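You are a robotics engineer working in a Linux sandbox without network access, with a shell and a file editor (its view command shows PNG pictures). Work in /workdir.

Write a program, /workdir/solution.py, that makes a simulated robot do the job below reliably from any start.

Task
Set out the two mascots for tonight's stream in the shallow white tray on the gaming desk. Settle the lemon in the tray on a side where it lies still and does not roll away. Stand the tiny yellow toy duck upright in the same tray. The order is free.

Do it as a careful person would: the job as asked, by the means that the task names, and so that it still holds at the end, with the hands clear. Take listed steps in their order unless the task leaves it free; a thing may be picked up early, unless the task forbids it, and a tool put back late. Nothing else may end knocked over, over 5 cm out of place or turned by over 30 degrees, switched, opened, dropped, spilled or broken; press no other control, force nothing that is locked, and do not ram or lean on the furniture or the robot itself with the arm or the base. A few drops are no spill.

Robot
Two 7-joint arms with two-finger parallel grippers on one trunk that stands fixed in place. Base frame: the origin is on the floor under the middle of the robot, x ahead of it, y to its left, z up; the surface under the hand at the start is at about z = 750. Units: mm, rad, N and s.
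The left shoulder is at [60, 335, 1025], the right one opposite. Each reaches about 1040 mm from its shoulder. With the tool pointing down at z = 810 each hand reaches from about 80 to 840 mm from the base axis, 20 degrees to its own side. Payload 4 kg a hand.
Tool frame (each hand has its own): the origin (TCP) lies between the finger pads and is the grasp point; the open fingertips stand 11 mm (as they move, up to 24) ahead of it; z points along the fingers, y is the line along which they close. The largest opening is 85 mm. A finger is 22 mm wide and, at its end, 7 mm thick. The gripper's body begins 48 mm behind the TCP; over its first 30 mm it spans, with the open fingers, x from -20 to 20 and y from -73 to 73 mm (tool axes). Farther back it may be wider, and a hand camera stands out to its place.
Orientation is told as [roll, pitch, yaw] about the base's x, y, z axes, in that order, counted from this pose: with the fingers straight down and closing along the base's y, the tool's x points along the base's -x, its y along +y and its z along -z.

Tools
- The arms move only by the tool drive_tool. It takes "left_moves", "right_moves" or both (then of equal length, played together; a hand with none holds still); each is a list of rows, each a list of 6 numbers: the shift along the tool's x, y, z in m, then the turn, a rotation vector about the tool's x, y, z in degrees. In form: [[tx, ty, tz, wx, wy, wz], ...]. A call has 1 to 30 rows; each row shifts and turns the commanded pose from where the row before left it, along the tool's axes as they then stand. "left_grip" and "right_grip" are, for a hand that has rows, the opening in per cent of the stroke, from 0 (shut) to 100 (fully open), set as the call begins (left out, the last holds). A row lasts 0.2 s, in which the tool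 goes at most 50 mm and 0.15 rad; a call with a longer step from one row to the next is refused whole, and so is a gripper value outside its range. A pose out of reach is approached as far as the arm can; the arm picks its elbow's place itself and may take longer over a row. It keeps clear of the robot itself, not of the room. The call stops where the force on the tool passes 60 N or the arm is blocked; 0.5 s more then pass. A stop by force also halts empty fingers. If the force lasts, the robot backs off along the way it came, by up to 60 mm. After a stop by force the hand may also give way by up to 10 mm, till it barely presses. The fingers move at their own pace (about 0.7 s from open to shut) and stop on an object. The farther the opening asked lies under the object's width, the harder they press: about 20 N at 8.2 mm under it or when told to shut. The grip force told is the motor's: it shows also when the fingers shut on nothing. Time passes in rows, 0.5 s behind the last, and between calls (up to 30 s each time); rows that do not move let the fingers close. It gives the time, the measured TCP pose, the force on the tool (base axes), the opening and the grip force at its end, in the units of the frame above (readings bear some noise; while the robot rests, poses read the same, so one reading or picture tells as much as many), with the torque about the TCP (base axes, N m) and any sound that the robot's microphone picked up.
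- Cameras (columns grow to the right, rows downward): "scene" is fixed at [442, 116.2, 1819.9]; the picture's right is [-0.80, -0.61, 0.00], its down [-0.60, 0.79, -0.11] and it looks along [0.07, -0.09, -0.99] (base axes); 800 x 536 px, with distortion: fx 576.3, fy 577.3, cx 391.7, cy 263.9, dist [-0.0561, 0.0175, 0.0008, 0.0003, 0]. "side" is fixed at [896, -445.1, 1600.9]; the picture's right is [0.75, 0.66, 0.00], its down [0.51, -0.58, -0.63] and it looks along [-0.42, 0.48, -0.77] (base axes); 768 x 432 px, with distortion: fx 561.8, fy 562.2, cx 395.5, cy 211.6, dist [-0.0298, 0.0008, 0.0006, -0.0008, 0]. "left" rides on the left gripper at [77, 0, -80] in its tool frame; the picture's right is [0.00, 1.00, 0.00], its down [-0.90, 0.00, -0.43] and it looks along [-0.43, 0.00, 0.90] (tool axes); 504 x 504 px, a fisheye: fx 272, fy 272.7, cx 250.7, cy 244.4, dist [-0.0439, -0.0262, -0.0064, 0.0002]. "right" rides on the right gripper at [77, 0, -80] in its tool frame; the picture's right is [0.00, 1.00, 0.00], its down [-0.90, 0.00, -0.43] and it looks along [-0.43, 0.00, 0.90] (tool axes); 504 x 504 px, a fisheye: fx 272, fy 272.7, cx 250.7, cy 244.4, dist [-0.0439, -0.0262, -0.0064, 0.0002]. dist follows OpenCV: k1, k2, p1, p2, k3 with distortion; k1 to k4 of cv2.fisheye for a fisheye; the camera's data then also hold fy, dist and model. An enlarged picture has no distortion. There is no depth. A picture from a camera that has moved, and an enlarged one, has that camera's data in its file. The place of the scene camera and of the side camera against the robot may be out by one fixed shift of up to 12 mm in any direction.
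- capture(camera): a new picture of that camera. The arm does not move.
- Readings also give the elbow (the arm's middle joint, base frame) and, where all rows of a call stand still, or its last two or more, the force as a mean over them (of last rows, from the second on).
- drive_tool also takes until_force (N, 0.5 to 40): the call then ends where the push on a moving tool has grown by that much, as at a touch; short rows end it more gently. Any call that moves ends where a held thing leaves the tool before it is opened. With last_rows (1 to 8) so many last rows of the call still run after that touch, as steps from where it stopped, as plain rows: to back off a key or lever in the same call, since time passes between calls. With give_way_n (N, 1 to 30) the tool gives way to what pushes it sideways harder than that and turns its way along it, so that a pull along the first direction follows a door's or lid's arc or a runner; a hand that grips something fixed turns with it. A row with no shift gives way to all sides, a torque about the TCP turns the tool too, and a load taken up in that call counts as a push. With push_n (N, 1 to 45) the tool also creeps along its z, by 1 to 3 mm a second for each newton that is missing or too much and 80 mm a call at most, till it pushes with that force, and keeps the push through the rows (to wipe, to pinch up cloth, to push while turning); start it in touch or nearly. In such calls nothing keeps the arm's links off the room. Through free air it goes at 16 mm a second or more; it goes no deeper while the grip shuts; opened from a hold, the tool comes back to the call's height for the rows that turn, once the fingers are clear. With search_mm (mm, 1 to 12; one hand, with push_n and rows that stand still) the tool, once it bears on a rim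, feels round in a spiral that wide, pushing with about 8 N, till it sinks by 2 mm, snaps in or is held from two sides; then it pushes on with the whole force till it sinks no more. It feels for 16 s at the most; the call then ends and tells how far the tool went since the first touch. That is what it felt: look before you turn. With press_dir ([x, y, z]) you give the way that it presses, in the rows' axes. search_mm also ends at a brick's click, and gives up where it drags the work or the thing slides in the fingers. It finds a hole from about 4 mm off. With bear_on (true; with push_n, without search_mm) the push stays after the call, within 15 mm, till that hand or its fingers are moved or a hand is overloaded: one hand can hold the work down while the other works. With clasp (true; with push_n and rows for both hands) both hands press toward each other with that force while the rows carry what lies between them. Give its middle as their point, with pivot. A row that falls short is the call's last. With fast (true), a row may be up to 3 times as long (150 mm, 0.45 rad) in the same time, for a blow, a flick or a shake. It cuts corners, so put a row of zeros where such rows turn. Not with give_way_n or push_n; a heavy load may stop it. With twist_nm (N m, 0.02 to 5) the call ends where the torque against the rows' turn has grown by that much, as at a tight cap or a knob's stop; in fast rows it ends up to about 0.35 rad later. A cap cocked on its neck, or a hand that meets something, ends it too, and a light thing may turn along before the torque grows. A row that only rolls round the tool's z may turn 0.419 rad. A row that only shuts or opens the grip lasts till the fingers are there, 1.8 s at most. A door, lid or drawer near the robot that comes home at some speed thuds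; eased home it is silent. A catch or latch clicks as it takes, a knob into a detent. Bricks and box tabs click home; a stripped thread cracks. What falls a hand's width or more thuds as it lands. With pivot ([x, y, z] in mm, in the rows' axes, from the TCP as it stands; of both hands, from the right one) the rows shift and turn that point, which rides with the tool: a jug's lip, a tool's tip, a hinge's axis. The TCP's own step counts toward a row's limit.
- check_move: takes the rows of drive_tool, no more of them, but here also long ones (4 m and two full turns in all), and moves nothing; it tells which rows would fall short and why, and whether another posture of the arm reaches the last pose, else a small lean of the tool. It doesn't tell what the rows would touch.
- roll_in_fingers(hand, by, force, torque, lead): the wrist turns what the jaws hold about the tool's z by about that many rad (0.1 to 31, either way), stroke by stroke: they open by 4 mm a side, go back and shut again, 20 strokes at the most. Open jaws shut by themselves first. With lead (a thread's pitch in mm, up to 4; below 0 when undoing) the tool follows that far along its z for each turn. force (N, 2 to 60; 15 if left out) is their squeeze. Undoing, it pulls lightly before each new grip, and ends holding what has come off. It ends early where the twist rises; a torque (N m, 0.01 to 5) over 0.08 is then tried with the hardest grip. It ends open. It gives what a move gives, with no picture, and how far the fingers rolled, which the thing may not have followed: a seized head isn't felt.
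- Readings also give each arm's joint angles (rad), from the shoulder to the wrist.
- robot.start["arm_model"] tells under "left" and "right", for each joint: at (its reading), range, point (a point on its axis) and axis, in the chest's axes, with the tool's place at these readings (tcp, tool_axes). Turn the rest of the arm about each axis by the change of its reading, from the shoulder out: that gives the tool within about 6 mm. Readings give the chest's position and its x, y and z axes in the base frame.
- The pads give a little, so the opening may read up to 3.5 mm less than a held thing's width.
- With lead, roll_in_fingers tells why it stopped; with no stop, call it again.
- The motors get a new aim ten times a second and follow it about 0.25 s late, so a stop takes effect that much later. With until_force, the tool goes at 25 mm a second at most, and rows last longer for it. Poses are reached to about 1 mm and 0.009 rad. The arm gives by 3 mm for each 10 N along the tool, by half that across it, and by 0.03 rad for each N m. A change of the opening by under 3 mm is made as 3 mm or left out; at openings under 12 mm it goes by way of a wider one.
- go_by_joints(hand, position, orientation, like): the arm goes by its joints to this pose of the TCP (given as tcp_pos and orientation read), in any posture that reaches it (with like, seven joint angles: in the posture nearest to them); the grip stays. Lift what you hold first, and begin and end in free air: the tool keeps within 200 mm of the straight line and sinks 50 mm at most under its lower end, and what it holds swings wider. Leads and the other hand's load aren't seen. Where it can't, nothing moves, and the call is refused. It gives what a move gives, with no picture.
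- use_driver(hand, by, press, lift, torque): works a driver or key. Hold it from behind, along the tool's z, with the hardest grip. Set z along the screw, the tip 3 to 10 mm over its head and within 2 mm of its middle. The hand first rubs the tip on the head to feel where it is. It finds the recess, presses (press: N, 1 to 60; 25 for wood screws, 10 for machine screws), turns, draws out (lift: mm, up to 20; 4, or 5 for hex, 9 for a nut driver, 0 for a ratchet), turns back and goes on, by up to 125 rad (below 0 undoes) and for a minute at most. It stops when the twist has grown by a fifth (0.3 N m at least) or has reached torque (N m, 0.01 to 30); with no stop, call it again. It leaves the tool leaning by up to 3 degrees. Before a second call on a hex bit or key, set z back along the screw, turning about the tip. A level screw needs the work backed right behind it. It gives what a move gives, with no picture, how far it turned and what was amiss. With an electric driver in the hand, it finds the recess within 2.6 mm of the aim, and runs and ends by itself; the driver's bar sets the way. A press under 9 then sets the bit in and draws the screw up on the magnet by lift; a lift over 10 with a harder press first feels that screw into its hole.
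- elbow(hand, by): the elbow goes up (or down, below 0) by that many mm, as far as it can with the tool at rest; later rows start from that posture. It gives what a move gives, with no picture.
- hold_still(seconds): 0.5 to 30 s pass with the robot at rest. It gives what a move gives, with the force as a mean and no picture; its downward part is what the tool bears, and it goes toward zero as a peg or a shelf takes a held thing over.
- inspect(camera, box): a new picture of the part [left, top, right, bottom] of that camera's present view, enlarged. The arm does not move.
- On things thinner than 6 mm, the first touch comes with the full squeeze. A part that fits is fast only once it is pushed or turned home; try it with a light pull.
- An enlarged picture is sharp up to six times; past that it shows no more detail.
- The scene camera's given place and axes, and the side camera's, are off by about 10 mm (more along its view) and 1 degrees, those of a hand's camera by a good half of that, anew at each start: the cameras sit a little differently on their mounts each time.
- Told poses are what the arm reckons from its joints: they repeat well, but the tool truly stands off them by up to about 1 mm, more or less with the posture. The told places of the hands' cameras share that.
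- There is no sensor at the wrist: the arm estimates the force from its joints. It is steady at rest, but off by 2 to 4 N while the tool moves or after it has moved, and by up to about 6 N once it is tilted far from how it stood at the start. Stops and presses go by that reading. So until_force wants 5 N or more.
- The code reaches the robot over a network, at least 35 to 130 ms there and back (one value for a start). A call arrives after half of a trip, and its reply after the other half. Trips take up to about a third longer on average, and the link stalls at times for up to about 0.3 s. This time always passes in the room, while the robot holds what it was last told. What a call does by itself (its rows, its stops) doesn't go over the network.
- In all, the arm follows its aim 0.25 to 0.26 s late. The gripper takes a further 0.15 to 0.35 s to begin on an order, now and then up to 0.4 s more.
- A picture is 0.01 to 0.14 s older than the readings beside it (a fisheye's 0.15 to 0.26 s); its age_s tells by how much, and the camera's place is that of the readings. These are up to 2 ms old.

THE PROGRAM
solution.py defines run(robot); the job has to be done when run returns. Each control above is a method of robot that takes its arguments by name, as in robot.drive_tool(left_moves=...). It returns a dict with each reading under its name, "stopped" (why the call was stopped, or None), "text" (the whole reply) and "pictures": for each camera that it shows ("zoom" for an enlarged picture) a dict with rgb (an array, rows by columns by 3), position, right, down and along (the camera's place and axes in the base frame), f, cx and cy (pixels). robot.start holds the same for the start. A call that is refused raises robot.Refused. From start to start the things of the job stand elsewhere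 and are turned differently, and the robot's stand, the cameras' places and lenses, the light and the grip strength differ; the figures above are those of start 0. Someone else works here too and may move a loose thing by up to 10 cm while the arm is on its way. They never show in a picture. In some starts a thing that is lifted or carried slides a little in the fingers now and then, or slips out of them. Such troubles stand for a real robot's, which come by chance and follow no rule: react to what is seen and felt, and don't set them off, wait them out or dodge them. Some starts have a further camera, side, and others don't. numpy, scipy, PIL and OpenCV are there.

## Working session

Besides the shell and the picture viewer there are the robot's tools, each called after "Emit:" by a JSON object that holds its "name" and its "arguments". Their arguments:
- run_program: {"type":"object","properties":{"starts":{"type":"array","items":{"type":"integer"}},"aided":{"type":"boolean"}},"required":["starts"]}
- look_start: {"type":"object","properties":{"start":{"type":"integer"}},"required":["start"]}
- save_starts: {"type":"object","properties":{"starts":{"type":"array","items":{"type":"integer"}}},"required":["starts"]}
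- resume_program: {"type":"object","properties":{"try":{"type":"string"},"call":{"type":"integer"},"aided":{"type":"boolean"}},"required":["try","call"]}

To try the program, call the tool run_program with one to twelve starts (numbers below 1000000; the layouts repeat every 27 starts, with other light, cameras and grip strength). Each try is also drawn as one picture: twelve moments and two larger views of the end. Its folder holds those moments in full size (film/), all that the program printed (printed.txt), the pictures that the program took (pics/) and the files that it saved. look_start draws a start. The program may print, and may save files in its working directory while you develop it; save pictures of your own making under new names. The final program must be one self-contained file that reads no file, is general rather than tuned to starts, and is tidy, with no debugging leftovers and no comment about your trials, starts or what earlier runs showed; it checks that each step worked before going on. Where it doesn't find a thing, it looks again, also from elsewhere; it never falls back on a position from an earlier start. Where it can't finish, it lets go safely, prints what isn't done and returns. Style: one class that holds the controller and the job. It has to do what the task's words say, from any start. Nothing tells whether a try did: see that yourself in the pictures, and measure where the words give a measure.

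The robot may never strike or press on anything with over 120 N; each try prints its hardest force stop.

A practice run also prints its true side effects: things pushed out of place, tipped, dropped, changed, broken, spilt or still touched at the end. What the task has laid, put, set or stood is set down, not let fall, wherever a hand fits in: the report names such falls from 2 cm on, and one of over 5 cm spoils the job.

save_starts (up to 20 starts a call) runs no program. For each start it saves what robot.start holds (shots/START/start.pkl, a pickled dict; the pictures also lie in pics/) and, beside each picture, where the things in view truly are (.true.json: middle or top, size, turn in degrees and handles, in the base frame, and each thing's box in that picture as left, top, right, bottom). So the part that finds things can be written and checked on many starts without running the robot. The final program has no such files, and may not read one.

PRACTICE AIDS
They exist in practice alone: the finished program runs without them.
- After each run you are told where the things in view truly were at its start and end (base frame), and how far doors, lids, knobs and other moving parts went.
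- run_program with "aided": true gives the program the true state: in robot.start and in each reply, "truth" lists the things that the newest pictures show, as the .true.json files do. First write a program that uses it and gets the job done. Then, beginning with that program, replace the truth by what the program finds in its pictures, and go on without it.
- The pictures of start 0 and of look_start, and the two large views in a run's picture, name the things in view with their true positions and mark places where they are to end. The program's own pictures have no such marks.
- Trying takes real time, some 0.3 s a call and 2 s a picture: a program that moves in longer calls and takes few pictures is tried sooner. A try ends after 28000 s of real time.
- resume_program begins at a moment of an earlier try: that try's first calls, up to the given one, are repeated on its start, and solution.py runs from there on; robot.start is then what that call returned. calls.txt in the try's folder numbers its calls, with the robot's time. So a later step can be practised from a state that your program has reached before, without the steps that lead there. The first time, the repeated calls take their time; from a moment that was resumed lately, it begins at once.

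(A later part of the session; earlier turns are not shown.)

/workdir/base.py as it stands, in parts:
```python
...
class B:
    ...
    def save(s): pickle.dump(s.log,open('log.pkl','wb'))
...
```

```bash
cd /workdir && cat parts/d_job.py
```

```text
    def see(self, camera, thing, near=None, like=None, tilt_weight=9.0):
        """A mascot's pose as a camera shows it now, or None; near and like are its expected place and axes."""
        picture = self.look(camera)
        spots = [s for s in yellow_spots(picture, thing) if 100 < s[0] < 950 and abs(s[1]) < 700]
        if near is not None:
            spots = [near] + sorted(spots, key=lambda spot: np.linalg.norm(spot - near))
        families = [resting_turns(thing)]
        if like is not None:
            families.insert(0, [like @ turn(UP, angle) for angle in (0, 40, -40)])
        for spot in spots[:5]:
            close = self.enlarge(camera, picture, spot, thing["look"])
            directions = None if close is None else outline(close, spot, thing["look"])
            for turns in families if directions is not None else ():
                pose = fit_pose(thing, close["position"], directions, turns, tilt_weight)
                if pose:
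                    return pose
        return None

    # ---- the tray

    def in_room(self, local):
        return self.tray[1] + self.tray[0] @ local

    def in_tray_frame(self, points):
        return (points - self.tray[1]) @ self.tray[0]

    def over_tray(self, point, margin=0):
        return np.all(np.abs(self.in_tray_frame(point)[:2]) < TRAY_HALF - margin)

    def hover(self, hand, point, ahead, height):
        """Hold the hand upright at a height, so far ahead of a point that its camera is over it."""
        return any(self.travel(hand, np.r_[(point + ahead * level(heading))[:2], height], aim(heading))
                   for heading in (0, -45, 45, -90))

    def find_tray(self, hand):
        """Measure the tray from straight above, searching the desk's front where it is not as expected."""
        lookouts = [(340, -150), (340, -50), (400, -230), (280, -150)]
        for lookout in lookouts if self.tray is None else [None] + lookouts:
            if lookout is not None:
                tray = self.hover(hand, np.r_[lookout, 0], 55, DESK + 230) and tray_in(self.look(hand))
                if not tray:
                    continue
                self.tray = tray
            for _ in range(2):
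                tray = self.hover(hand, self.tray[1], 55, DESK + 168) and tray_in(self.look(hand))
                if not tray:
                    break
                moved, self.tray = np.linalg.norm(tray[1] - self.tray[1]), tray
                if moved < 30:
                    return
        raise RuntimeError("the tray is not to be seen")

    def calibrate(self, hand):
        """Learn how the hand's camera sits on its mount, from its fingertips over the white tray."""
        if hand in self.camera_shift:
            return
        for heading in (0, -45, 45, -90, 90):
            axes = aim(heading)
            place = self.in_room((8, 0, 85)) - 48 * level(heading)
            if not self.travel(hand, place, axes):
                continue
            self.grip(hand, 40)
            self.call("hold_still", seconds=0.5)
            place, axes = self.pose(hand)
            close = self.enlarge(hand, self.look(hand), place + 20 * axes[:, 2], 46)
            shift = None if close is None else camera_shift_in(close, place, axes, self.width(hand))
            if shift is not None:
                self.camera_shift[hand] = shift
            self.find_tray(hand)
            if shift is not None:
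                return
        raise RuntimeError(f"the {hand} hand's camera does not show its fingertips")

    def on_desk(self, local):
        return self.desk[1] + self.desk[0] @ local

    def in_desk_frame(self, points):
        return (points - self.desk[1]) @ self.desk[0]

    def ground(self, points, boxes, margin):
        """The heights of desk, tray and these boxes under points, with the things widened by a margin."""
        outside = (np.abs(self.in_tray_frame(points)[..., :2]) - TRAY_HALF).max(-1)
        heights = np.select([outside < -5 - margin / 2, outside < margin / 2], [FLOOR, RIM + 1.5], DESK)
        for x, y, half_x, half_y, yaw, top in boxes:
            local = (self.in_desk_frame(points) - (x, y, 0)) @ turn(UP, yaw)
            inside = np.all(np.abs(local[..., :2]) < (half_x + margin, half_y + margin), -1)
            heights = np.maximum(heights, top * inside)
        return heights

    def overlap(self, middle, place, axes, opening, margin):
        """How much higher the hand has to be to clear the things round a mascot's middle by a margin."""
        points = place + hand_points(opening) @ axes.T
        around = [box for box in FLAT_TOPS + KEEP_OFF if self.ground(middle, [box], 0) < middle[2]]
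        return max((self.ground(points, around, margin) - points[:, 2]).max().round(), 0)

    # ---- finding and nearing a mascot

    def perch_heading(self, point):
        """The hand's heading at the desk's back that keeps the wrist off both loudspeaker and microphone."""
        return np.interp(self.in_desk_frame(point)[1], (430, 490), (34, 44))

    def look_closely(self, hand, thing, point):
        """A mascot's pose from close by, keeping the hand away from the tall things at the desk's back."""
        along, across, _ = self.in_desk_frame(point)
        if along < 180 and across < 280:
            return self.see(hand, thing, point) if self.hover(hand, point, 55, point[2] + 138) else None
        for axes in (aim(self.perch_heading(point), SLANT), aim(0, SLANT)):
            pose = self.travel(hand, point - 150 * axes[:, 2], axes) and self.see(hand, thing, point)
            if pose:
                return pose
        return None

    def locate(self, hand, thing):
        """Search for a mascot with all cameras and from several places, and measure it from close by."""
        for lookout in (None,) + thing["lookouts"]:
            if lookout and not self.travel(hand, self.on_desk(lookout[:3]), aim(*lookout[3:])):
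                continue
            for camera in [hand] + self.fixed_cameras:
                rough = self.see(camera, thing)
                pose = rough and self.look_closely(hand, thing, rough[1])
                if pose:
                    return pose
        return None

    def close_in(self, hand, thing, pose, place, axes, opening):
        """Bring the open fingers to a place by a mascot, following it by eye.

        Gives the mascot's newest pose and "there", "blocked" or, if it is not as it was, "changed".
        """
        offset = place - pose[1]
        first = thing["stops"][0]
        for distance in thing["stops"]:
            goal = pose[1] + offset - distance * axes[:, 2]
            if not (self.travel(hand, goal, axes) if distance == first else self.move(hand, goal, axes, touch=8)):
                return pose, "blocked"
            if distance == first:
                self.grip(hand, opening)
            seen = self.see(hand, thing, pose[1], pose[0])
            if seen is None:
                return (pose, "there") if distance == 0 else (None, "changed")
            if (np.linalg.norm(seen[1] - pose[1]) > 5 + 0.1 * distance
                    or abs(seen[0][:, thing["axis"]] @ pose[0][:, thing["axis"]]) < 0.96):
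                return seen, "changed"
            pose = seen
        return pose, "there"

    # ---- the duck

    def duck_grasp(self, pose, axes, shift):
        """The TCP's place and the opening with the fingertips on the ground to both sides of the duck's body.

        shift is how far the duck is off the middle of the fingers, along the tool's x and y.
        """
        duck_axes, middle = pose
        one, other = extent(DUCK, duck_axes, axes[:, 1]), extent(DUCK, duck_axes, -axes[:, 1])
        opening = one + other + 15
        low_edge = -11 * np.clip(axes[2, 0] / np.sin(np.radians(SLANT)), -1, 1)
        place = middle - axes @ (shift[0] + low_edge, shift[1] + (other - one) / 2, tip_reach(opening))
        seen, known = middle[2] - extent(DUCK, duck_axes, -UP), self.ground(middle, FLAT_TOPS, 0)
        place[2] = (known if abs(known - seen) < 6 else seen) + fingers_depth(axes, opening)
        return place, opening

    def duck_overlap(self, pose, axes, shift, margin):
        place, opening = self.duck_grasp(pose, axes, shift)
        return 0 if perched(pose) else self.overlap(pose[1], place, axes, opening, margin)

    def duck_grasps(self, pose):
        """Tool axes and shifts with which the hand can take the duck, the roomiest and surest first."""
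        duck_axes, middle = pose
        lying = duck_axes[2, 2] < 0.8
        lengthwise = heading_of(-duck_axes[:, 2] if lying else duck_axes[:, 0])
        shifts = list(itertools.product((0, 3, -3, 6, -6, 8, -8), (0, 5, -5)))

        def drawback(way):
            axes, shift = way
            along = -axes[:, 0] @ level(lengthwise)
            awkward = (10 * (1 - along ** 2) + 1.5 * abs(shift[0] - 3 * along) + abs(shift[1])
                       + 30 * abs(axes[2, 0]) + 8 * (axes[:, 0] @ level(20) > 0))
            return awkward + 10 * sum(self.duck_overlap(pose, axes, shift, margin) for margin in (4, 1.5, -1))

        def reachable(way):
            place, axes = self.duck_grasp(pose, *way)[0], way[0]
            return all(self.posture("left", place - back * axes[:, 2], axes) is not None for back in (0, 110))

        if perched(pose):
            ways = [(aim(self.perch_heading(middle) + off, SLANT), (0, 0)) for off in (0, -6, 6)]
        else:
            aims = [aim(lengthwise + across) for across in range(0, 360, 18)]
            aims += [aim(heading, 20) for heading in range(-40, 121, 20)]
            ways = sorted((min(((axes, shift) for shift in shifts), key=drawback) for axes in aims), key=drawback)
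        if lying and abs(lengthwise - RIGHTING) < 22:
            righting = aim(lengthwise, 90 - SLANT, camera_over=True), (0, 0)
            if self.over_tray(middle) and self.duck_overlap(pose, *righting, 6) == 0:
                ways.insert(0, righting)
        return list(itertools.islice(filter(reachable, ways), 4))

    def take_duck(self, pose, axes, shift):
        """Grip the duck; gives its newest pose and "held", "blocked" or "changed".

        In a corner of the tray the fingers reach too little of it to lift it, and slide it to the middle instead.
        """
        place, opening = self.duck_grasp(pose, axes, shift)
        lift = self.duck_overlap(pose, axes, shift, 1.5)
        cornered = lift > 5 and self.over_tray(pose[1])
        lift = lift if cornered or lift <= 5 else 0
        pose, outcome = self.close_in("left", DUCK, pose, place + (6 + lift) * UP, axes, opening)
        if outcome != "there":
            return pose, outcome
        place = self.duck_grasp(pose, axes, shift)[0] + lift * UP
        self.move("left", place + 6 * UP, axes, touch=8)
        if lift > 0:
            self.move("left", place, axes, step=1, touch=6)
        elif self.feel_down("left", place, axes):
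            self.move("left", self.pose("left")[0] + 1.2 * UP, axes)
        else:
            return pose, "blocked"
        self.grip("left", 0)
        if not self.holds("left") or self.width("left") > opening - 6:
            self.grip("left", opening)
            return None, "blocked"
        if not cornered:
            return pose, "held"
        self.move("left", self.pose("left")[0] + 28 * unit((self.tray[1] - pose[1]) * (1, 1, 0)), axes, step=4)
        self.let_go("left")
        return None, "changed"

    def duck_goal(self, held):
        """Where the hand sets the duck down: upright in its place or, if it is not held so, lying ready for that.

        held is the duck's pose in the tool's axes. Gives the TCP's place and the tool's axes.
        """
        crown = held[0][:, 2]
        slant, roll = np.degrees([np.arctan2(-crown[0], -crown[2]), np.arcsin(crown[1])])
        stands = -35 < slant < SLANT + 22 and abs(roll) < 30
        if stands:
            choices = [turn(level(heading), np.clip(roll, -15, 15)) @ aim(heading, np.clip(slant, -20, SLANT + 4))
                       for heading in (-20, -32, -8, -45)]
        else:
            choices = [aim(RIGHTING + off - heading_of(aim(0) @ -crown)) for off in (0, 8, -8, 16, -16)]
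        for axes in choices:
            place = self.in_room(DUCK_PLACE if stands else (10, 0, 0)) - axes @ held[1]
            place[2] = FLOOR + max(extent(DUCK, axes @ held[0], -UP) - axes[2] @ held[1],
                                   fingers_depth(axes, self.width("left")))
            if all(self.posture("left", place + lift * UP, axes) is not None for lift in (0, 20)):
                return place, axes
        raise RuntimeError("the left hand cannot reach the tray")

    def bring_duck(self, pose):
        """Carry the gripped duck low to the tray; tells whether it was set down there."""
        start, start_axes = self.pose("left")
        held = start_axes.T @ pose[0], start_axes.T @ (pose[1] - start) * (1, 0, 1)
        place, axes = self.duck_goal(held)
        distance = np.linalg.norm(self.in_desk_frame(start)[:2])
        points = OFF_PERCH + ROUTE if perched(pose) else [p for p in ROUTE if np.hypot(*p[:2]) < distance - 20]
        route = [(self.on_desk(point), start_axes if point[0] > 150 else axes) for point in points]
        route.append((place + 19 * UP, axes))
        self.move("left", start + max(10, route[0][0][2] - start[2]) * UP, start_axes, step=10)
        arrived = all(self.holds("left") and self.swing("left", *waypoint) for waypoint in route)
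        if arrived:
            now, now_axes = self.pose("left")
            seen = self.see("left", DUCK, now + now_axes @ held[1], now_axes @ held[0], tilt_weight=3.0)
            if seen and np.linalg.norm(now_axes.T @ (seen[1] - now) - held[1]) < 16:
                place, axes = self.duck_goal((now_axes.T @ seen[0], now_axes.T @ (seen[1] - now)))
            arrived = self.swing("left", place + 14 * UP, axes)
        if arrived and self.holds("left"):
            return self.set_down("left", place, axes, ease=1.0)
        self.put_down_here("left")
        return False

    def standing_duck(self, hand):
        """How far along the tray the duck stands upright in it, seen by a hand over the tray, or None."""
        pose = self.see(hand, DUCK, self.in_room(DUCK_PLACE) + 8 * UP)
        if pose is None or pose[0][2, 2] < 0.94:
            return None
        along, _, height = self.in_tray_frame(pose[1])
        return along if self.over_tray(pose[1], 10) and height < 16 else None

    def stand_duck(self):
        """Stand the duck in the tray's far end, wherever and however it is; tells whether it stands there."""
        pose, blocked = None, 0
        for _ in range(ATTEMPTS):
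            pose = pose or self.locate("left", DUCK)
            grasps = pose and self.duck_grasps(pose)
            if not grasps:
                return False
            pose, outcome = self.take_duck(pose, *grasps[blocked % len(grasps)])
            blocked += outcome == "blocked"
            if outcome == "held":
                placed, pose, blocked = self.bring_duck(pose), None, 0
                if not placed:
                    print("The duck did not arrive in the fingers; looking for it again.")
                self.call("hold_still", seconds=1.5)
                self.find_tray("left")
                along = self.standing_duck("left") if placed else None
                if along is not None and along > DUCK_PLACE[0] - 11:
                    return True
        return False

    # ---- the lemon

    def lemon_grasp(self, middle, axes):
        """The TCP's place at the lemon's waist, moved aside or up where a finger would meet something."""
        places = [middle + axes @ (0, aside, -7) for aside in (0, 2, -2, 4, -4, 6, -6)]
        place = min(places, key=lambda p: sum(self.overlap(middle, p, axes, LEMON_OPENING, m) for m in (5, 3, 1)))
        return place + min(self.overlap(middle, place, axes, LEMON_OPENING, 2), 15) * UP

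    def lemon_plans(self, pose, goal):
        """Grips and the poses that lay the lemon at a goal, on the side it lay on and along the tray."""
        lengthwise, middle = heading_of(pose[0][:, 0]), pose[1]
        model = self.robot.start["arm_model"]["right"]
        outward = (middle - self.chain("right", np.array(model["at"]))[2][1]) * (1, 1, 0)
        spin = (heading_of(self.tray[0][:, 0]) - lengthwise + 90) % 180 - 90
        spins = [spin] + [spin - 180 * np.sign(spin)] * int(abs(spin) > 25)
        plans = []
        for lean, spin, flip in itertools.product((0, 8, 15, 22), spins, (0, 180)):
            axes = turn(np.cross(UP, outward), lean) @ aim(lengthwise + flip)
            end_axes = turn(UP, spin) @ axes
            place = self.lemon_grasp(middle, axes)
            end = goal + end_axes @ ((place - middle) @ axes * (1, 0, 1))
            postures = [self.posture("right", *p) for p in ((place, axes), (end, end_axes))]
            if all(p is not None for p in postures) and np.abs(postures[0] - postures[1]).max() < 3.6:
                plans.append((place, axes, end, end_axes))
        return plans

    def carry_lemon(self, local_goal):
        """Lay the lemon at a place in the tray's frame; tells whether it was set down there."""
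        pose, blocked = None, 0
        for _ in range(10):
            pose = pose or self.locate("right", LEMON)
            plans = pose and self.lemon_plans(pose, self.in_room(local_goal) + 28 * UP)
            if not plans:
                return False
            place, axes, end, end_axes = plans[blocked % len(plans)]
            seen, outcome = self.close_in("right", LEMON, pose, place, axes, LEMON_OPENING)
            blocked += outcome == "blocked"
            if outcome != "there":
                pose = seen
                continue
            place, pose = place + seen[1] - pose[1], None
            self.move("right", place, axes, touch=8)
            above = end + 35 * UP
            if self.hold_gently("right"):
                self.move("right", place + 38 * UP, axes, step=10)
            arrived = self.holds("right") and self.move("right", above, end_axes, step=16)
            if self.holds("right") and (arrived or self.swing("right", above, end_axes)):
                if self.set_down("right", end, end_axes):
                    return True
            self.put_down_here("right")
            print("The lemon did not arrive in the fingers; looking for it again.")
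            self.call("hold_still", seconds=3)
        return False

    def lemon_lies_still(self):
        """Whether the lemon lies at rest on the tray's floor, seen by the right hand over the tray."""
        pose = self.see("right", LEMON, self.in_room(LEMON_PLACE) + 28 * UP)
        for _ in range(4):
            if pose is None or not self.over_tray(pose[1], (33, 24)):
                return False
            self.call("hold_still", seconds=2)
            last, pose = pose, self.see("right", LEMON, pose[1], pose[0])
            if pose and np.linalg.norm(pose[1] - last[1]) < 1.5:
                return True
        return False

    # ---- the job

    def use(self, hand):
        """Get the other hand out of the way and this one ready to work."""
        self.rest("right" if hand == "left" else "left")
        if self.tray is None:
            self.find_tray(hand)
        self.calibrate(hand)
        self.desk = self.desk or self.tray

    def set_out(self):
        """Stand the duck first, while the hand has room in the tray, then lay the lemon, and check both."""
        duck_done = lemon_done = False
        try:
            self.use("left")
            duck_done = self.stand_duck()
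            for _ in range(4):
                self.use("right")
                if not self.carry_lemon(LEMON_PLACE):
                    break
                self.find_tray("right")
                lemon_done = self.lemon_lies_still()
                if duck_done and self.standing_duck("right") is None:
                    duck_done = lemon_done = False
                    self.carry_lemon(LEMON_ASIDE)
                    self.use("left")
                    duck_done = self.stand_duck()
                if lemon_done:
                    break
        except (RuntimeError, ValueError, self.robot.Refused) as trouble:
            print("Stopped:", trouble)
        finally:
            for hand in ("right", "left"):
                self.put_down_here(hand)
                self.rest(hand)
        print("The duck stands in the tray." if duck_done else "Not done: standing the duck in the tray.")
        print("The lemon lies still in the tray." if lemon_done else "Not done: settling the lemon in the tray.")


def run(robot):
    MascotSetter(robot).set_out()
```

```bash
cd /workdir && sed -n 120,240p runs/027_start110/calls.txt | awk '{printf "%s:%s:%s  ", $1,$2,$4} END{print ""}'; ls runs/027_start110/pics | tr '\n' ' ' | cut -c1-3500
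```

```text
120:119.4:inspect  121:120.0:inspect  122:121.9:drive_tool  123:124.5:go_by_joints  124:124.5:capture  125:124.6:inspect  126:125.2:capture  127:125.3:inspect  128:127.2:drive_tool  129:129.2:go_by_joints  130:131.2:go_by_joints  131:131.2:capture  132:131.3:inspect  133:131.8:inspect  134:132.4:capture  135:132.5:inspect  136:135.4:go_by_joints  137:137.7:go_by_joints  138:137.7:capture  139:137.8:inspect  140:138.4:inspect  141:140.3:drive_tool  142:142.8:go_by_joints  143:142.8:capture  144:142.9:inspect  145:143.5:capture  146:143.6:inspect  147:145.5:drive_tool  148:147.7:go_by_joints  149:149.8:go_by_joints  150:149.9:capture  151:149.9:inspect  152:150.5:capture  153:150.6:inspect  154:153.1:go_by_joints  155:155.0:go_by_joints  156:155.0:capture  157:155.1:inspect  158:155.7:inspect  159:157.7:drive_tool  160:160.2:go_by_joints  161:160.2:capture  162:160.3:inspect  163:160.9:capture  164:161.0:inspect  165:162.8:drive_tool  166:165.0:go_by_joints  167:167.5:go_by_joints  168:167.6:capture  169:167.7:inspect  170:168.2:inspect  171:168.9:inspect  172:169.0:capture  173:169.1:inspect  174:172.2:go_by_joints  175:174.2:go_by_joints  176:174.2:capture  177:174.3:inspect  178:175.0:inspect  179:176.9:drive_tool  180:179.5:go_by_joints  181:179.5:capture  182:179.6:inspect  183:180.2:capture  184:180.3:inspect  185:182.2:drive_tool  186:184.4:go_by_joints  187:186.7:go_by_joints  188:188.4:go_by_joints  189:190.9:go_by_joints  190:192.7:drive_tool  191:194.1:drive_tool  192:195.1:hold_still  193:195.2:capture  194:195.2:inspect  195:196.8:drive_tool  196:198.3:go_by_joints  197:198.3:capture  198:198.9:capture  199:199.0:inspect  200:201.9:go_by_joints  201:201.9:capture  202:202.0:inspect  203:213.5:go_by_joints  204:214.7:drive_tool  205:214.7:capture  206:214.8:inspect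  207:217.6:drive_tool  208:217.7:capture  209:217.7:inspect  210:220.5:drive_tool  211:220.6:capture  212:220.7:inspect  213:221.5:drive_tool  214:222.6:drive_tool  215:223.8:drive_tool  216:225.4:drive_tool  217:226.8:drive_tool  218:231.3:drive_tool  219:233.0:drive_tool  220:235.2:drive_tool  221:236.3:drive_tool  222:238.1:drive_tool  223:239.4:drive_tool  224:249.9:go_by_joints  225:249.9:capture  226:250.5:capture  227:250.5:inspect  228:253.2:hold_still  229:253.2:capture  230:253.3:inspect  231:256.4:go_by_joints  
000_left.json 000_left.png 000_right.json 000_right.png 000_scene.json 000_scene.png 000_side.json 000_side.png 007_left.json 007_left.png 009_left.json 009_left.png 015_left.json 015_left.png 016_zoom.json 016_zoom.png 020_left.json 020_left.png 021_left.json 021_left.png 022_zoom.json 022_zoom.png 023_scene.json 023_scene.png 024_zoom.json 024_zoom.png 027_left.json 027_left.png 028_zoom.json 028_zoom.png 029_zoom.json 029_zoom.png 033_left.json 033_left.png 034_zoom.json 034_zoom.png 036_left.json 036_left.png 037_zoom.json 037_zoom.png 040_left.json 040_left.png 041_zoom.json 041_zoom.png 057_left.json 057_left.png 058_left.json 058_left.png 059_zoom.json 059_zoom.png 060_zoom.json 060_zoom.png 061_scene.json 061_scene.png 062_zoom.json 062_zoom.png 065_left.json 065_left.png 066_zoom.json 066_zoom.png 067_zoom.json 067_zoom.png 071_left.json 071_left.png 072_zoom.json 072_zoom.png 073_side.json 073_side.png 075_zoom.json 075_zoom.png 078_left.json 078_left.png 079_zoom.json 079_zoom.png 080_scene.json 080_scene.png 081_zoom.json 081_zoom.png 083_left.json 083_left.png 084_zoom.json 084_zoom.png 085_zoom.json 085_zoom.png 089_left.json 089_left.png 090_zoom.json 090_zoom.png 091_side.json 091_side.png 092_zoom.json 092_zoom.png 097_left.json 097_left.png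 098_zoom.json 098_zoom.png 099_zoom.json 099_zoom.png 101_zoom.json 101_zoom.png 102_scene.json 102_scene.png 103_zoom.json 103_zoom.png 106_left.json 106_left.png 107_zoom.json 107_zoom.png 108_zoom.json 108_zoom.png 112_left.json 112_left.png 113_zoom.json 113_zoom.png 114_side.json 114_side.png 116_zoom.json 116_zoom.png 121_left.json 121_left.png 122_zoom.json 122_zoom.png 125_left.json 125_left.png 126_zoom.json 126_zoom.png 127_zoom.json 127_zoom.png 131_left.json 131_left.png 132_zoom.json 132_zoom.png 133_scene.json 133_scene.png 134_zoom.json 134_zoom.png 137_left.json 137_left.png 138_zoom.json 138_zoom.png 139_zoom.json 139_zoom.png 143_left.json 143_left.png 144_zoom.json 144_zoom.png 145_side.json 145_side.png 146_zoom.json 146_zoom.png 151_left.json 151_left.png 152_zoom.json 152_zoom.png 153_zoom.json 153_zoom.png 154_scene.json 154_scene.png 155_zoom.json 155_zoom.png 158_left.json 158_left.png 159_zoom.json 159_zoom.png 160_zoom.json 160_zoom.png 164_left.json 164_left.png 165_zoom.json 165_zoom.png 166_side.json 166_side.png 167_zoom.json 167_zoom.png 172_left.json 172_left.png 173_zoom.json 173_zoom.png 174_scene.json 174_scene.png 175_zoom.json 175_zoom.png 178_left.json 178_left.png 179_zoom.json 179_zoom.png 180_zoom.json 180_zoom.png 184_left.json 184_left.png 185_zoom.json 185_zoom.png 186_side.json 186_side.png 187_zoom.json 187_zoom.png 191_left.json 191_left.png 192_zoom.json 192_zoom.png 193_zoom.json 193_zoom.png 194_zoom.json 194_zoom.png 196_scene.json 196_scene.png 197_zoom.json 197_zoom.png 200_left.json 200_left.png 201_zoom.json 201_zoom.png 202_zoom.json 202_zoom.png 206_left.json 206_left.png 207_zoom.json 207_zoom.png 208_side.json 208_side.png 209_zoom.json 209_zoom.png 219_right.json 219_right.png 220_zoom.json 220_zoom.png 223_right.json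 223_right.png 224_right.json 224_right.png 225_zoom.json 225_zoom.png 228_right.json 228_right.png 229_zoom.json 229_zoom.png 233_right.json 233_right.png 234_zoom.json 234_zoom.png 236_right.json 236_right.png 237_zoom.json 237_zoom.png 239_right.json 239_right.png 240_zoom.json 240_zoom.png 255_right.json 255_right.png 256_right.json 256_right.png 257_zoom.json 257_zoom.png 260_right.json 260_right.png 261_
```

```bash
cd /workdir && cat parts/a_head.py parts/c_motion.py
```

```text
"""Stand the toy duck and lay the lemon in the white tray (mm, degrees, base frame)."""
import itertools

import cv2
import numpy as np
from scipy.ndimage import gaussian_filter1d, map_coordinates
from scipy.optimize import least_squares
from scipy.spatial.transform import Rotation

UP = np.array([0.0, 0.0, 1.0])
DESK = 750.0
FLOOR, RIM = DESK + 3, DESK + 12
TRAY_HALF = np.array([80.0, 55.0])
STROKE, LEMON_OPENING = 85.0, 71.0
CRUISE = DESK + 120
ATTEMPTS = 24
SWIVELS = {"left": (12, 22, 32, 2, -10, -22, 42), "right": (-20, -32, -8)}
RESTS = {"left": (np.array([450.0, 110.0, 1030.0]), 0), "right": (np.array([430.0, -450.0, 1020.0]), -45)}

# Places for the mascots, from the middle of the tray's floor along its length and width.
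# The duck, which bounces far, goes to the end that is away from the desk's edge.
DUCK_PLACE, LEMON_PLACE, LEMON_ASIDE = (46, 0, 0), (-28, 0, 0), (27, -160, -3)

# A loudspeaker hangs close behind the duck's perch, so the hand comes in slanted toward it.
SLANT = 35
# The hand can stand up a lying duck whose foot points this way, give or take 22 degrees.
RIGHTING = -130

# The desk's equipment as boxes, from the tray: middle (x, y), half sizes, turn and top.
# Fingertips may touch the laptop's base and the duck's perch, but not the laptop's keys or lid,
# the mixer, key pad, loudspeaker, keyboard or mouse.
FLAT_TOPS = ((275, 18, 138, 193, 0, 774), (388, 432, 48, 68, -5, 849))
KEEP_OFF = ((262, 28, 12, 122, 0, 777), (430, 18, 25, 193, 0, 1040), (235, 375, 75, 95, 8, 816),
            (18, 248, 97, 85, -4, 779), (493, 507, 100, 95, 28, 1200), (227, -350, 93, 160, 0, 785),
            (37, -425, 58, 34, -25, 797))
# The top of the microphone, over which the left elbow passes.
MICROPHONE = np.linspace((20, 553, 385), (160, 475, 370), 5)
# The duck's way from the perch, low over open ground on which it can be picked up again.
OFF_PERCH = ((384, 400, 131), (362, 330, 131))
ROUTE = ((328, 182, 63), (200, 160, 63), (116, 118, 63), (92, 82, 45))

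# shape: a union of ellipsoids (middle, radii); axis: its long axis; area: as seen, on average;
# look: the radius of a close look; slack: of its outline; heights: at which its middle may be;
# stops: the distances at which the nearing hand looks at it again;
# lookouts: places (from the tray), headings and slants from which a hand searches for it.
DUCK = {"shape": np.array([(0, 0, 0, 10.6, 8.7, 7.9), (4.1, 0, 12.15, 6.3, 6.3, 6.3),
                           (8.7, 0, 11.1, 6.1, 3, 1.75), (3, 0, 7, 5, 4.8, 3),
                           (0, 0, -7.3, 8.1, 8.1, 0.8), (0, 0, -6.1, 8.1, 8.1, 1)]),
        "axis": 2, "area": 370.0, "look": 28.0, "slack": 0.5, "heights": (DESK + 8, DESK + 140),
        "stops": (75, 32, 0),
        "lookouts": ((200, 260, 250, 30, 25), (60, 0, 200, 0, 0), (300, 240, 200, 20, 10),
                     (220, 130, 220, 0, 10), (100, 200, 240, 45, 0), (30, -90, 240, -20, 10))}
LEMON = {"shape": np.array([(2, 0, 0, 39.5, 29.3, 29.3), (-28, 0, 0, 16, 8, 8)]),
         "axis": 0, "area": 3400.0, "look": 70.0, "slack": 1.8, "heights": (DESK + 28, DESK + 31),
         "stops": (110, 55, 0),
         "lookouts": ((90, -200, 240, -45, 0), (60, 0, 240, 0, 0), (60, -330, 260, -90, 0))}


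def unit(v):
    return v / np.linalg.norm(v, axis=-1, keepdims=True)


def turn(axis, degrees):
    return Rotation.from_rotvec(np.radians(degrees) * unit(np.asarray(axis, float))).as_matrix()


def level(heading):
    """The level unit vector with this heading."""
    return turn(UP, heading)[:, 0]


def heading_of(v):
    return np.degrees(np.arctan2(v[1], v[0]))


def angle_between(a, b):
    return np.degrees(Rotation.from_matrix(a.T @ b).magnitude())


def aim(heading, slant=0.0, camera_over=False):
    """Tool axes for fingers that slant from straight down toward a heading."""
    axes = turn(UP, heading) @ turn((0, 1, 0), -slant) @ np.diag([-1.0, 1.0, -1.0])
    return axes @ turn(UP, 180) if camera_over else axes


def tip_reach(width):
    """How far the fingertips stand ahead of the TCP at this opening."""
    return np.sqrt(57.5 ** 2 - (width / 2 - 5.5) ** 2) - 33


def fingers_depth(axes, width):
    """How far the fingers' lowest corner lies under the TCP."""
    return np.abs(axes[2]) @ (11, width / 2 + 7, tip_reach(width))


def hand_points(width):
    """Points (tool axes) that fill the hand, its camera and the gap between its fingers."""
    tip, half = tip_reach(width), width / 2
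    # Each slice has its middle and half size along x, its half size along y, and its z.
    slices = ((0, 11, half + 8, tip), (0, 8, half + 13, tip - 7), (0, 12, half + 14, tip - 17),
              (0, 15, half + 26, tip - 36), (0, 20, half + 31, tip - 56), (0, 20, half + 28, -60),
              (0, 42, 45, -85), (0, 45, 45, -140), (77, 22, 22, -62), (77, 22, 22, -100))
    grid = np.mgrid[-1:1:5j, -1:1:17j, 0:1].reshape(3, -1).T
    return np.concatenate([grid * (half_x, half_y, 0) + (x, 0, z) for x, half_x, half_y, z in slices])


def perched(pose):
    return pose[1][2] > DESK + 80


def camera_axes(picture):
    return np.array([picture["right"], picture["down"], picture["along"]], float)


def project(picture, points):
    """Pixels at which a picture shows points of the room."""
    x, y, z = np.moveaxis((points - picture["position"]) @ camera_axes(picture).T, -1, 0)
    k = picture.get("dist")
    if picture.get("model") == "fisheye":
        radius = np.hypot(x, y) + 1e-9
        angle = np.arctan2(radius, z)
        scale = angle * np.polyval([k[3], k[2], k[1], k[0], 1], np.minimum(angle, 1.2) ** 2) / radius
        x, y = x * scale, y * scale
    else:
        x, y = x / np.maximum(z, 1.0), y / np.maximum(z, 1.0)
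        if k is not None:
            r2 = np.minimum(x * x + y * y, 1.5)
            scale = np.polyval([k[4], k[1], k[0], 1], r2)
            x, y = (x * scale + 2 * k[2] * x * y + k[3] * (r2 + 2 * x * x),
                    y * scale + 2 * k[3] * x * y + k[2] * (r2 + 2 * y * y))
    return np.stack([x * picture["f"] + picture["cx"],
                     y * picture.get("fy", picture["f"]) + picture["cy"]], -1)


def rays(picture, pixels):
    """Unit vectors along which a picture's pixels look."""
    def along(plane):
        radius = np.linalg.norm(plane, axis=-1, keepdims=True) + 1e-9
        depth = radius / np.tan(radius) if picture.get("model") == "fisheye" else np.ones_like(radius)
        return unit(np.concatenate([plane, depth], -1)) @ camera_axes(picture)

    pixels = np.asarray(pixels, float)
    plane = (pixels - (picture["cx"], picture["cy"])) / picture["f"]
    for _ in range(8 if picture.get("dist") is not None or "fy" in picture else 0):
        plane += (pixels - project(picture, picture["position"] + 1000 * along(plane))) / picture["f"]
    return along(plane)


def sample(picture, points):
    """The picture's colours at a grid of points of the room."""
    pixels = project(picture, points).astype(np.float32)
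    return cv2.remap(picture["rgb"], pixels[..., 0], pixels[..., 1], cv2.INTER_LINEAR)


class MascotSetter:
    """Finds the tray, the duck and the lemon in the pictures and sets the two out."""

    def __init__(self, robot):
        self.robot = robot
        self.state = dict(robot.start)
        self.fixed_cameras = [c for c in ("scene", "side") if c in robot.start["pictures"]]
        self.camera_shift = {}
        self.openings = {"left": STROKE, "right": STROKE}
        self.tray = self.desk = None

    # ---- arms

    def call(self, control, **arguments):
        reply = getattr(self.robot, control)(**arguments)
        self.state.update(reply)
        return reply

    def pose(self, hand):
        turned = Rotation.from_euler("xyz", self.state[hand + "_orientation"]).as_matrix()
        return np.array(self.state[hand + "_tcp_pos"], float), turned @ aim(0)

    def width(self, hand):
        return self.state[hand + "_width"]

    def is_at(self, hand, place, axes):
        now, now_axes = self.pose(hand)
        return np.linalg.norm(now - place) < 4 and angle_between(now_axes, axes) < 2

    def chain(self, hand, angles):
        """The tool's pose and each joint's point and axis at these joint angles."""
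        start = self.robot.start
        model = start["arm_model"][hand]
        axes, shift = np.array(start["chest axes"]).T, np.array(start["chest position"])
        steps = Rotation.from_rotvec(unit(np.array(model["axis"])) * (angles - model["at"])[:, None])
        points, hinges = [], []
        for point, hinge, step in zip(model["point"], model["axis"], steps.as_matrix()):
            points.append(axes @ point + shift)
            hinges.append(axes @ hinge)
            axes = axes @ step
            shift = points[-1] - axes @ point
        return (axes @ model["tcp"] + shift, axes @ np.array(model["tool_axes"]).T,
                np.array(points), np.array(hinges))

    def posture(self, hand, place, axes):
        """Joint angles that reach a pose with the elbow up, clear of their limits and the microphone, or None."""
        model = self.robot.start["arm_model"][hand]
        low, high = np.array(model["range"]).T
        tcp, tool, points, _ = self.chain(hand, np.array(model["at"]))
        reach = place + axes @ tool.T @ (points[5] - tcp) - points[1]
        best, most_room = None, 0
        for swivel in SWIVELS[hand]:
            normal = turn(reach, -swivel) @ unit(np.cross(UP, reach))
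            angles = np.array(model["at"], float)
            for _ in range(40):
                tcp, tool, points, hinges = self.chain(hand, angles)
                error = np.r_[(place - tcp) / 300, Rotation.from_matrix(axes @ tool.T).as_rotvec(),
                              normal @ (points[1] - points[3]) / 300]
                if np.abs(error).max() < 2e-3:
                    break
                elbow = np.cross(hinges, points[3] - points) @ normal * (np.arange(7) < 3)
                slopes = np.vstack([np.cross(hinges, tcp - points).T / 300, hinges.T, elbow / 300])
                step = slopes.T @ np.linalg.solve(slopes @ slopes.T + 1e-4 * np.eye(7), error)
                angles += step * min(1, 0.4 / np.abs(step).max())
            else:
                continue
            for joint in (1, 5):
                if angles[joint] < 0:
                    angles[joint] *= -1
                    angles[[joint - 1, joint + 1]] += np.pi
            angles = (angles + np.pi) % (2 * np.pi) - np.pi
            room = self.elbow_room(points)
            if np.all(np.minimum(angles - low, high - angles) > 0.09) and room > most_room:
                best, most_room = angles, room
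            if most_room > 125:
                break
        return best

    def elbow_room(self, points):
        """How far from the microphone the upper arm and forearm pass, given their joints' points."""
        if self.desk is None:
            return np.inf
        links = self.in_desk_frame(np.linspace(points[3], points[[1, 5]], 9).reshape(-1, 1, 3))
        return np.linalg.norm(links - MICROPHONE, axis=-1).min()

    def swing(self, hand, place, axes):
        """Go through free air by the joints, in stages that keep near a line; tells whether the hand arrived."""
        goal = self.posture(hand, place, axes)
        if goal is None:
            return False
        start, now = self.pose(hand)[0], np.array(self.state[hand + "_joint angles"])
        strays = np.array([self.chain(hand, now + share * (goal - now))[0] - start - share * (place - start)
                           for share in (0.25, 0.5, 0.75)])
        count = int(np.sqrt(max(-strays[:, 2].min() / 5, np.linalg.norm(strays, axis=1).max() / 30))) + 1
        for stage in range(1, count + 1):
            angles, position = now + (goal - now) * stage / count, start + (place - start) * stage / count
            turned = axes if stage == count else self.chain(hand, angles)[1]
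            try:
                self.call("go_by_joints", hand=hand, position=position.tolist(), like=angles.tolist(),
                          orientation=Rotation.from_matrix(turned @ aim(0)).as_euler("xyz").tolist())
            except self.robot.Refused:
                self.move(hand, position, turned, step=20)
            if self.state["stopped"]:
                return False
        return self.is_at(hand, place, axes)

    def move(self, hand, place, axes=None, step=30.0, touch=None):
        """Go along a straight line, ending at a touch if asked; tells whether the hand arrived."""
        start, start_axes = self.pose(hand)
        axes = start_axes if axes is None else axes
        spin = Rotation.from_matrix(start_axes.T @ axes).as_rotvec()
        count = int(np.ceil(max(np.linalg.norm(place - start) / step, np.linalg.norm(spin) / 0.12, 1)))
        rows = []
        for i in range(count):
            now = start_axes @ Rotation.from_rotvec(spin * i / count).as_matrix()
            rows.append((np.r_[now.T @ (place - start) / 1000, np.degrees(spin)] / count).tolist())
        options = {} if touch is None else {"until_force": touch}
        for first in range(0, count, 30):
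            if self.call("drive_tool", **{hand + "_moves": rows[first:first + 30]}, **options)["stopped"]:
                return False
        return self.is_at(hand, place, axes)

    def grip(self, hand, opening):
        self.openings[hand] = opening
        self.call("drive_tool", **{hand + "_moves": [[0] * 6], hand + "_grip": min(100.0, 100 * opening / STROKE)})

    def holds(self, hand):
        """Whether the fingers squeeze something; as their force can sag for a moment, a doubt is read again."""
        for _ in range(3):
            if self.state[hand + "_grip_force"] <= 3 and self.width(hand) > self.openings[hand] + 1:
                self.call("hold_still", seconds=0.6)
        return self.width(hand) > 8 and self.state[hand + "_grip_force"] > 3

    def hold_gently(self, hand):
        """Close the fingers on the lemon in steps until they hold it firmly, as a full squeeze would bruise it."""
        for opening in (62, 56.5, 51, 45.5):
            if self.state[hand + "_grip_force"] < 10 and opening < self.width(hand) - 4:
                self.grip(hand, opening)
        return self.holds(hand)

    def rise(self, hand):
        """Draw the hand back and up until it is over everything low on the desk."""
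        place, axes = self.pose(hand)
        if place[2] < CRUISE + 45:
            away = UP - 0.6 * axes[:, 2]
            self.move(hand, place + away / away[2] * max(CRUISE - place[2], 45), step=15)

    def travel(self, hand, place, axes):
        """Go to a pose by way of free air; tells whether the hand arrived."""
        if self.is_at(hand, place, axes):
            return True
        if self.posture(hand, place, axes) is None:
            return False
        self.rise(hand)
        above = place + max(CRUISE - place[2], 0) * UP
        return self.swing(hand, above, axes) and (above[2] - place[2] < 1 or self.move(hand, place, axes, touch=8))

    def rest(self, hand):
        place, heading = RESTS[hand]
        self.travel(hand, place, aim(heading))

    def feel_down(self, hand, place, axes):
        """Lower the hand until it touches, as it should at this place; tells whether it got that far."""
        loaded = self.holds(hand)
        for _ in range(2):
            if self.pose(hand)[0][2] < place[2] + 8 or self.move(hand, place + 6 * UP, axes, step=5, touch=7):
                self.move(hand, place - 8 * UP, axes, step=1, touch=6)
            if self.pose(hand)[0][2] < place[2] + 4.5:
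                return True
            if loaded and not self.holds(hand):
                break
        return False

    def let_go(self, hand):
        self.grip(hand, self.width(hand) + 14)
        place, axes = self.pose(hand)
        self.move(hand, place + 45 * unit(UP - 2 * axes[:, 2]), step=8)

    def set_down(self, hand, place, axes, ease=0.0):
        """Lower what the hand holds to the ground and let go; tells whether it was held until then.

        The hand first eases off by so much, lest a finger drag the ground along as it opens.
        """
        self.feel_down(hand, place, axes)
        if ease:
            self.move(hand, self.pose(hand)[0] + ease * UP)
        held = self.holds(hand)
        self.let_go(hand)
        return held

    def put_down_here(self, hand):
        """Stand what the hand holds on whatever is under it."""
        if self.holds(hand):
            self.move(hand, np.r_[self.pose(hand)[0][:2], DESK + 15], step=3, touch=7)
            self.let_go(hand)

    # ---- cameras

    def corrected(self, camera, picture):
        picture = dict(picture, position=np.array(picture["position"], float))
        if camera in self.camera_shift:
            picture["position"] += self.pose(camera)[1] @ self.camera_shift[camera]
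        return picture

    def look(self, camera):
        return self.corrected(camera, self.call("capture", camera=camera)["pictures"][camera])

    def enlarge(self, camera, picture, point, radius):
        """An enlarged picture of a ball round a point that the picture shows, or None."""
        view = unit(point - picture["position"])
        across = unit(np.cross(view, picture["down"]))
        pixels = project(picture, point + radius * np.array([turn(view, a) @ across for a in range(0, 360, 45)]))
        size = picture["rgb"].shape[1::-1]
        box = np.r_[np.clip(pixels.min(0), 0, size), np.clip(pixels.max(0), 0, size)].round().astype(int)
        if min(box[2:] - box[:2]) < 12:
            return None
        try:
            return self.corrected(camera, self.call("inspect", camera=camera, box=box.tolist())["pictures"]["zoom"])
        except self.robot.Refused:
            return None
```

View /workdir/runs/027_start110/film.png

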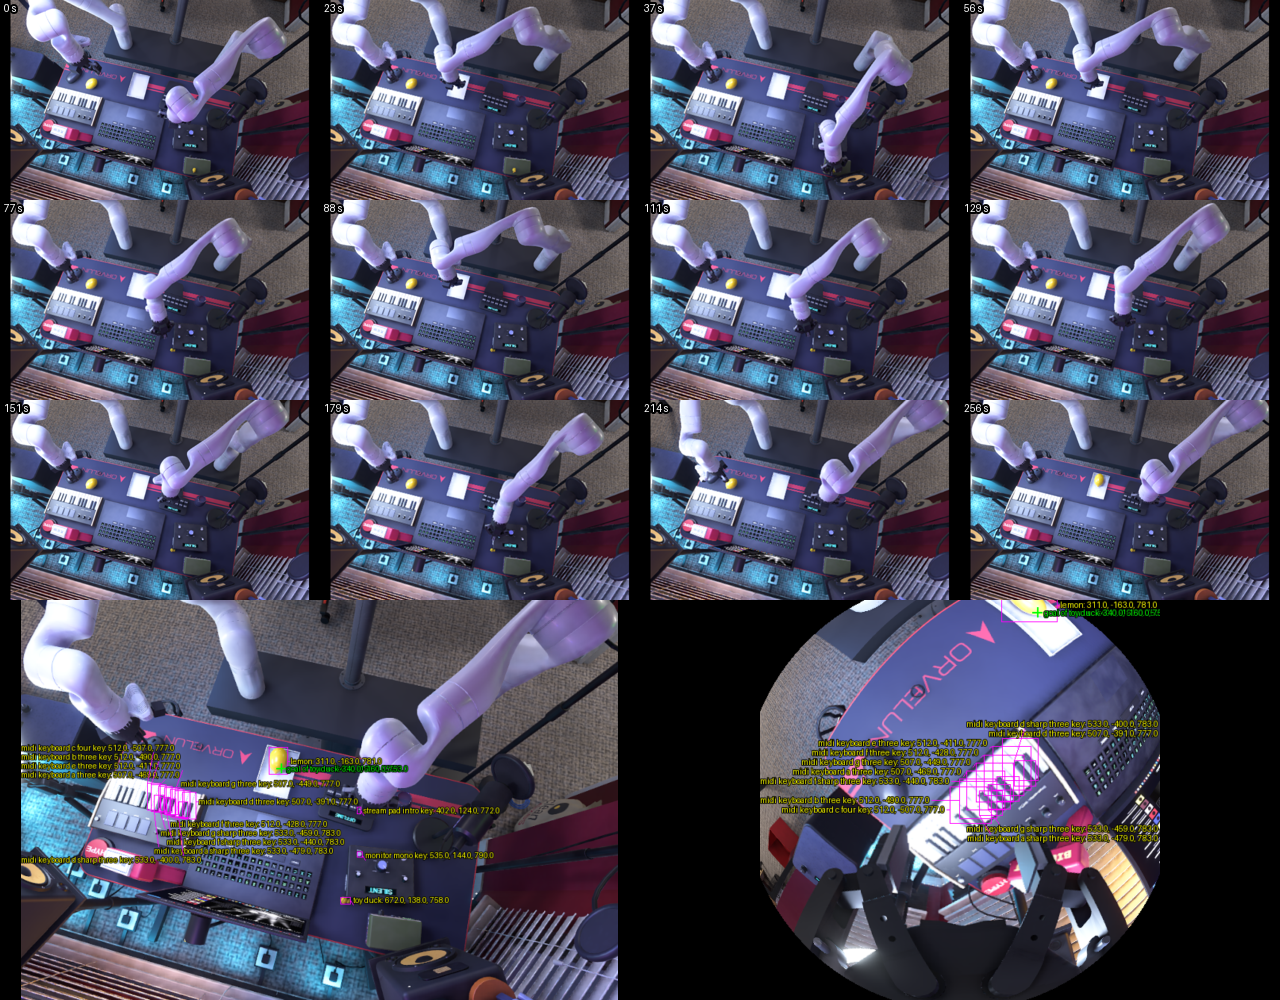

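```bash
cd /workdir/runs/027_start110/pics && python3 -c "
from PIL import Image, ImageDraw
names=['061_scene','062_zoom','065_left','066_zoom','071_left','072_zoom','125_left','126_zoom','137_left','138_zoom','121_left','122_zoom']
W=400
im=Image.new('RGB',(W*4,W*3))
for i,n in enumerate(names):
    a=Image.open(n+'.png').convert('RGB'); a.thumbnail((W,W))
    ImageDraw.Draw(a).text((4,4),n,fill=(255,255,0))
    im.paste(a,((i%4)*W,(i//4)*W))
im.save('/workdir/v/s110.png')
"
```

```text
(no output)
```

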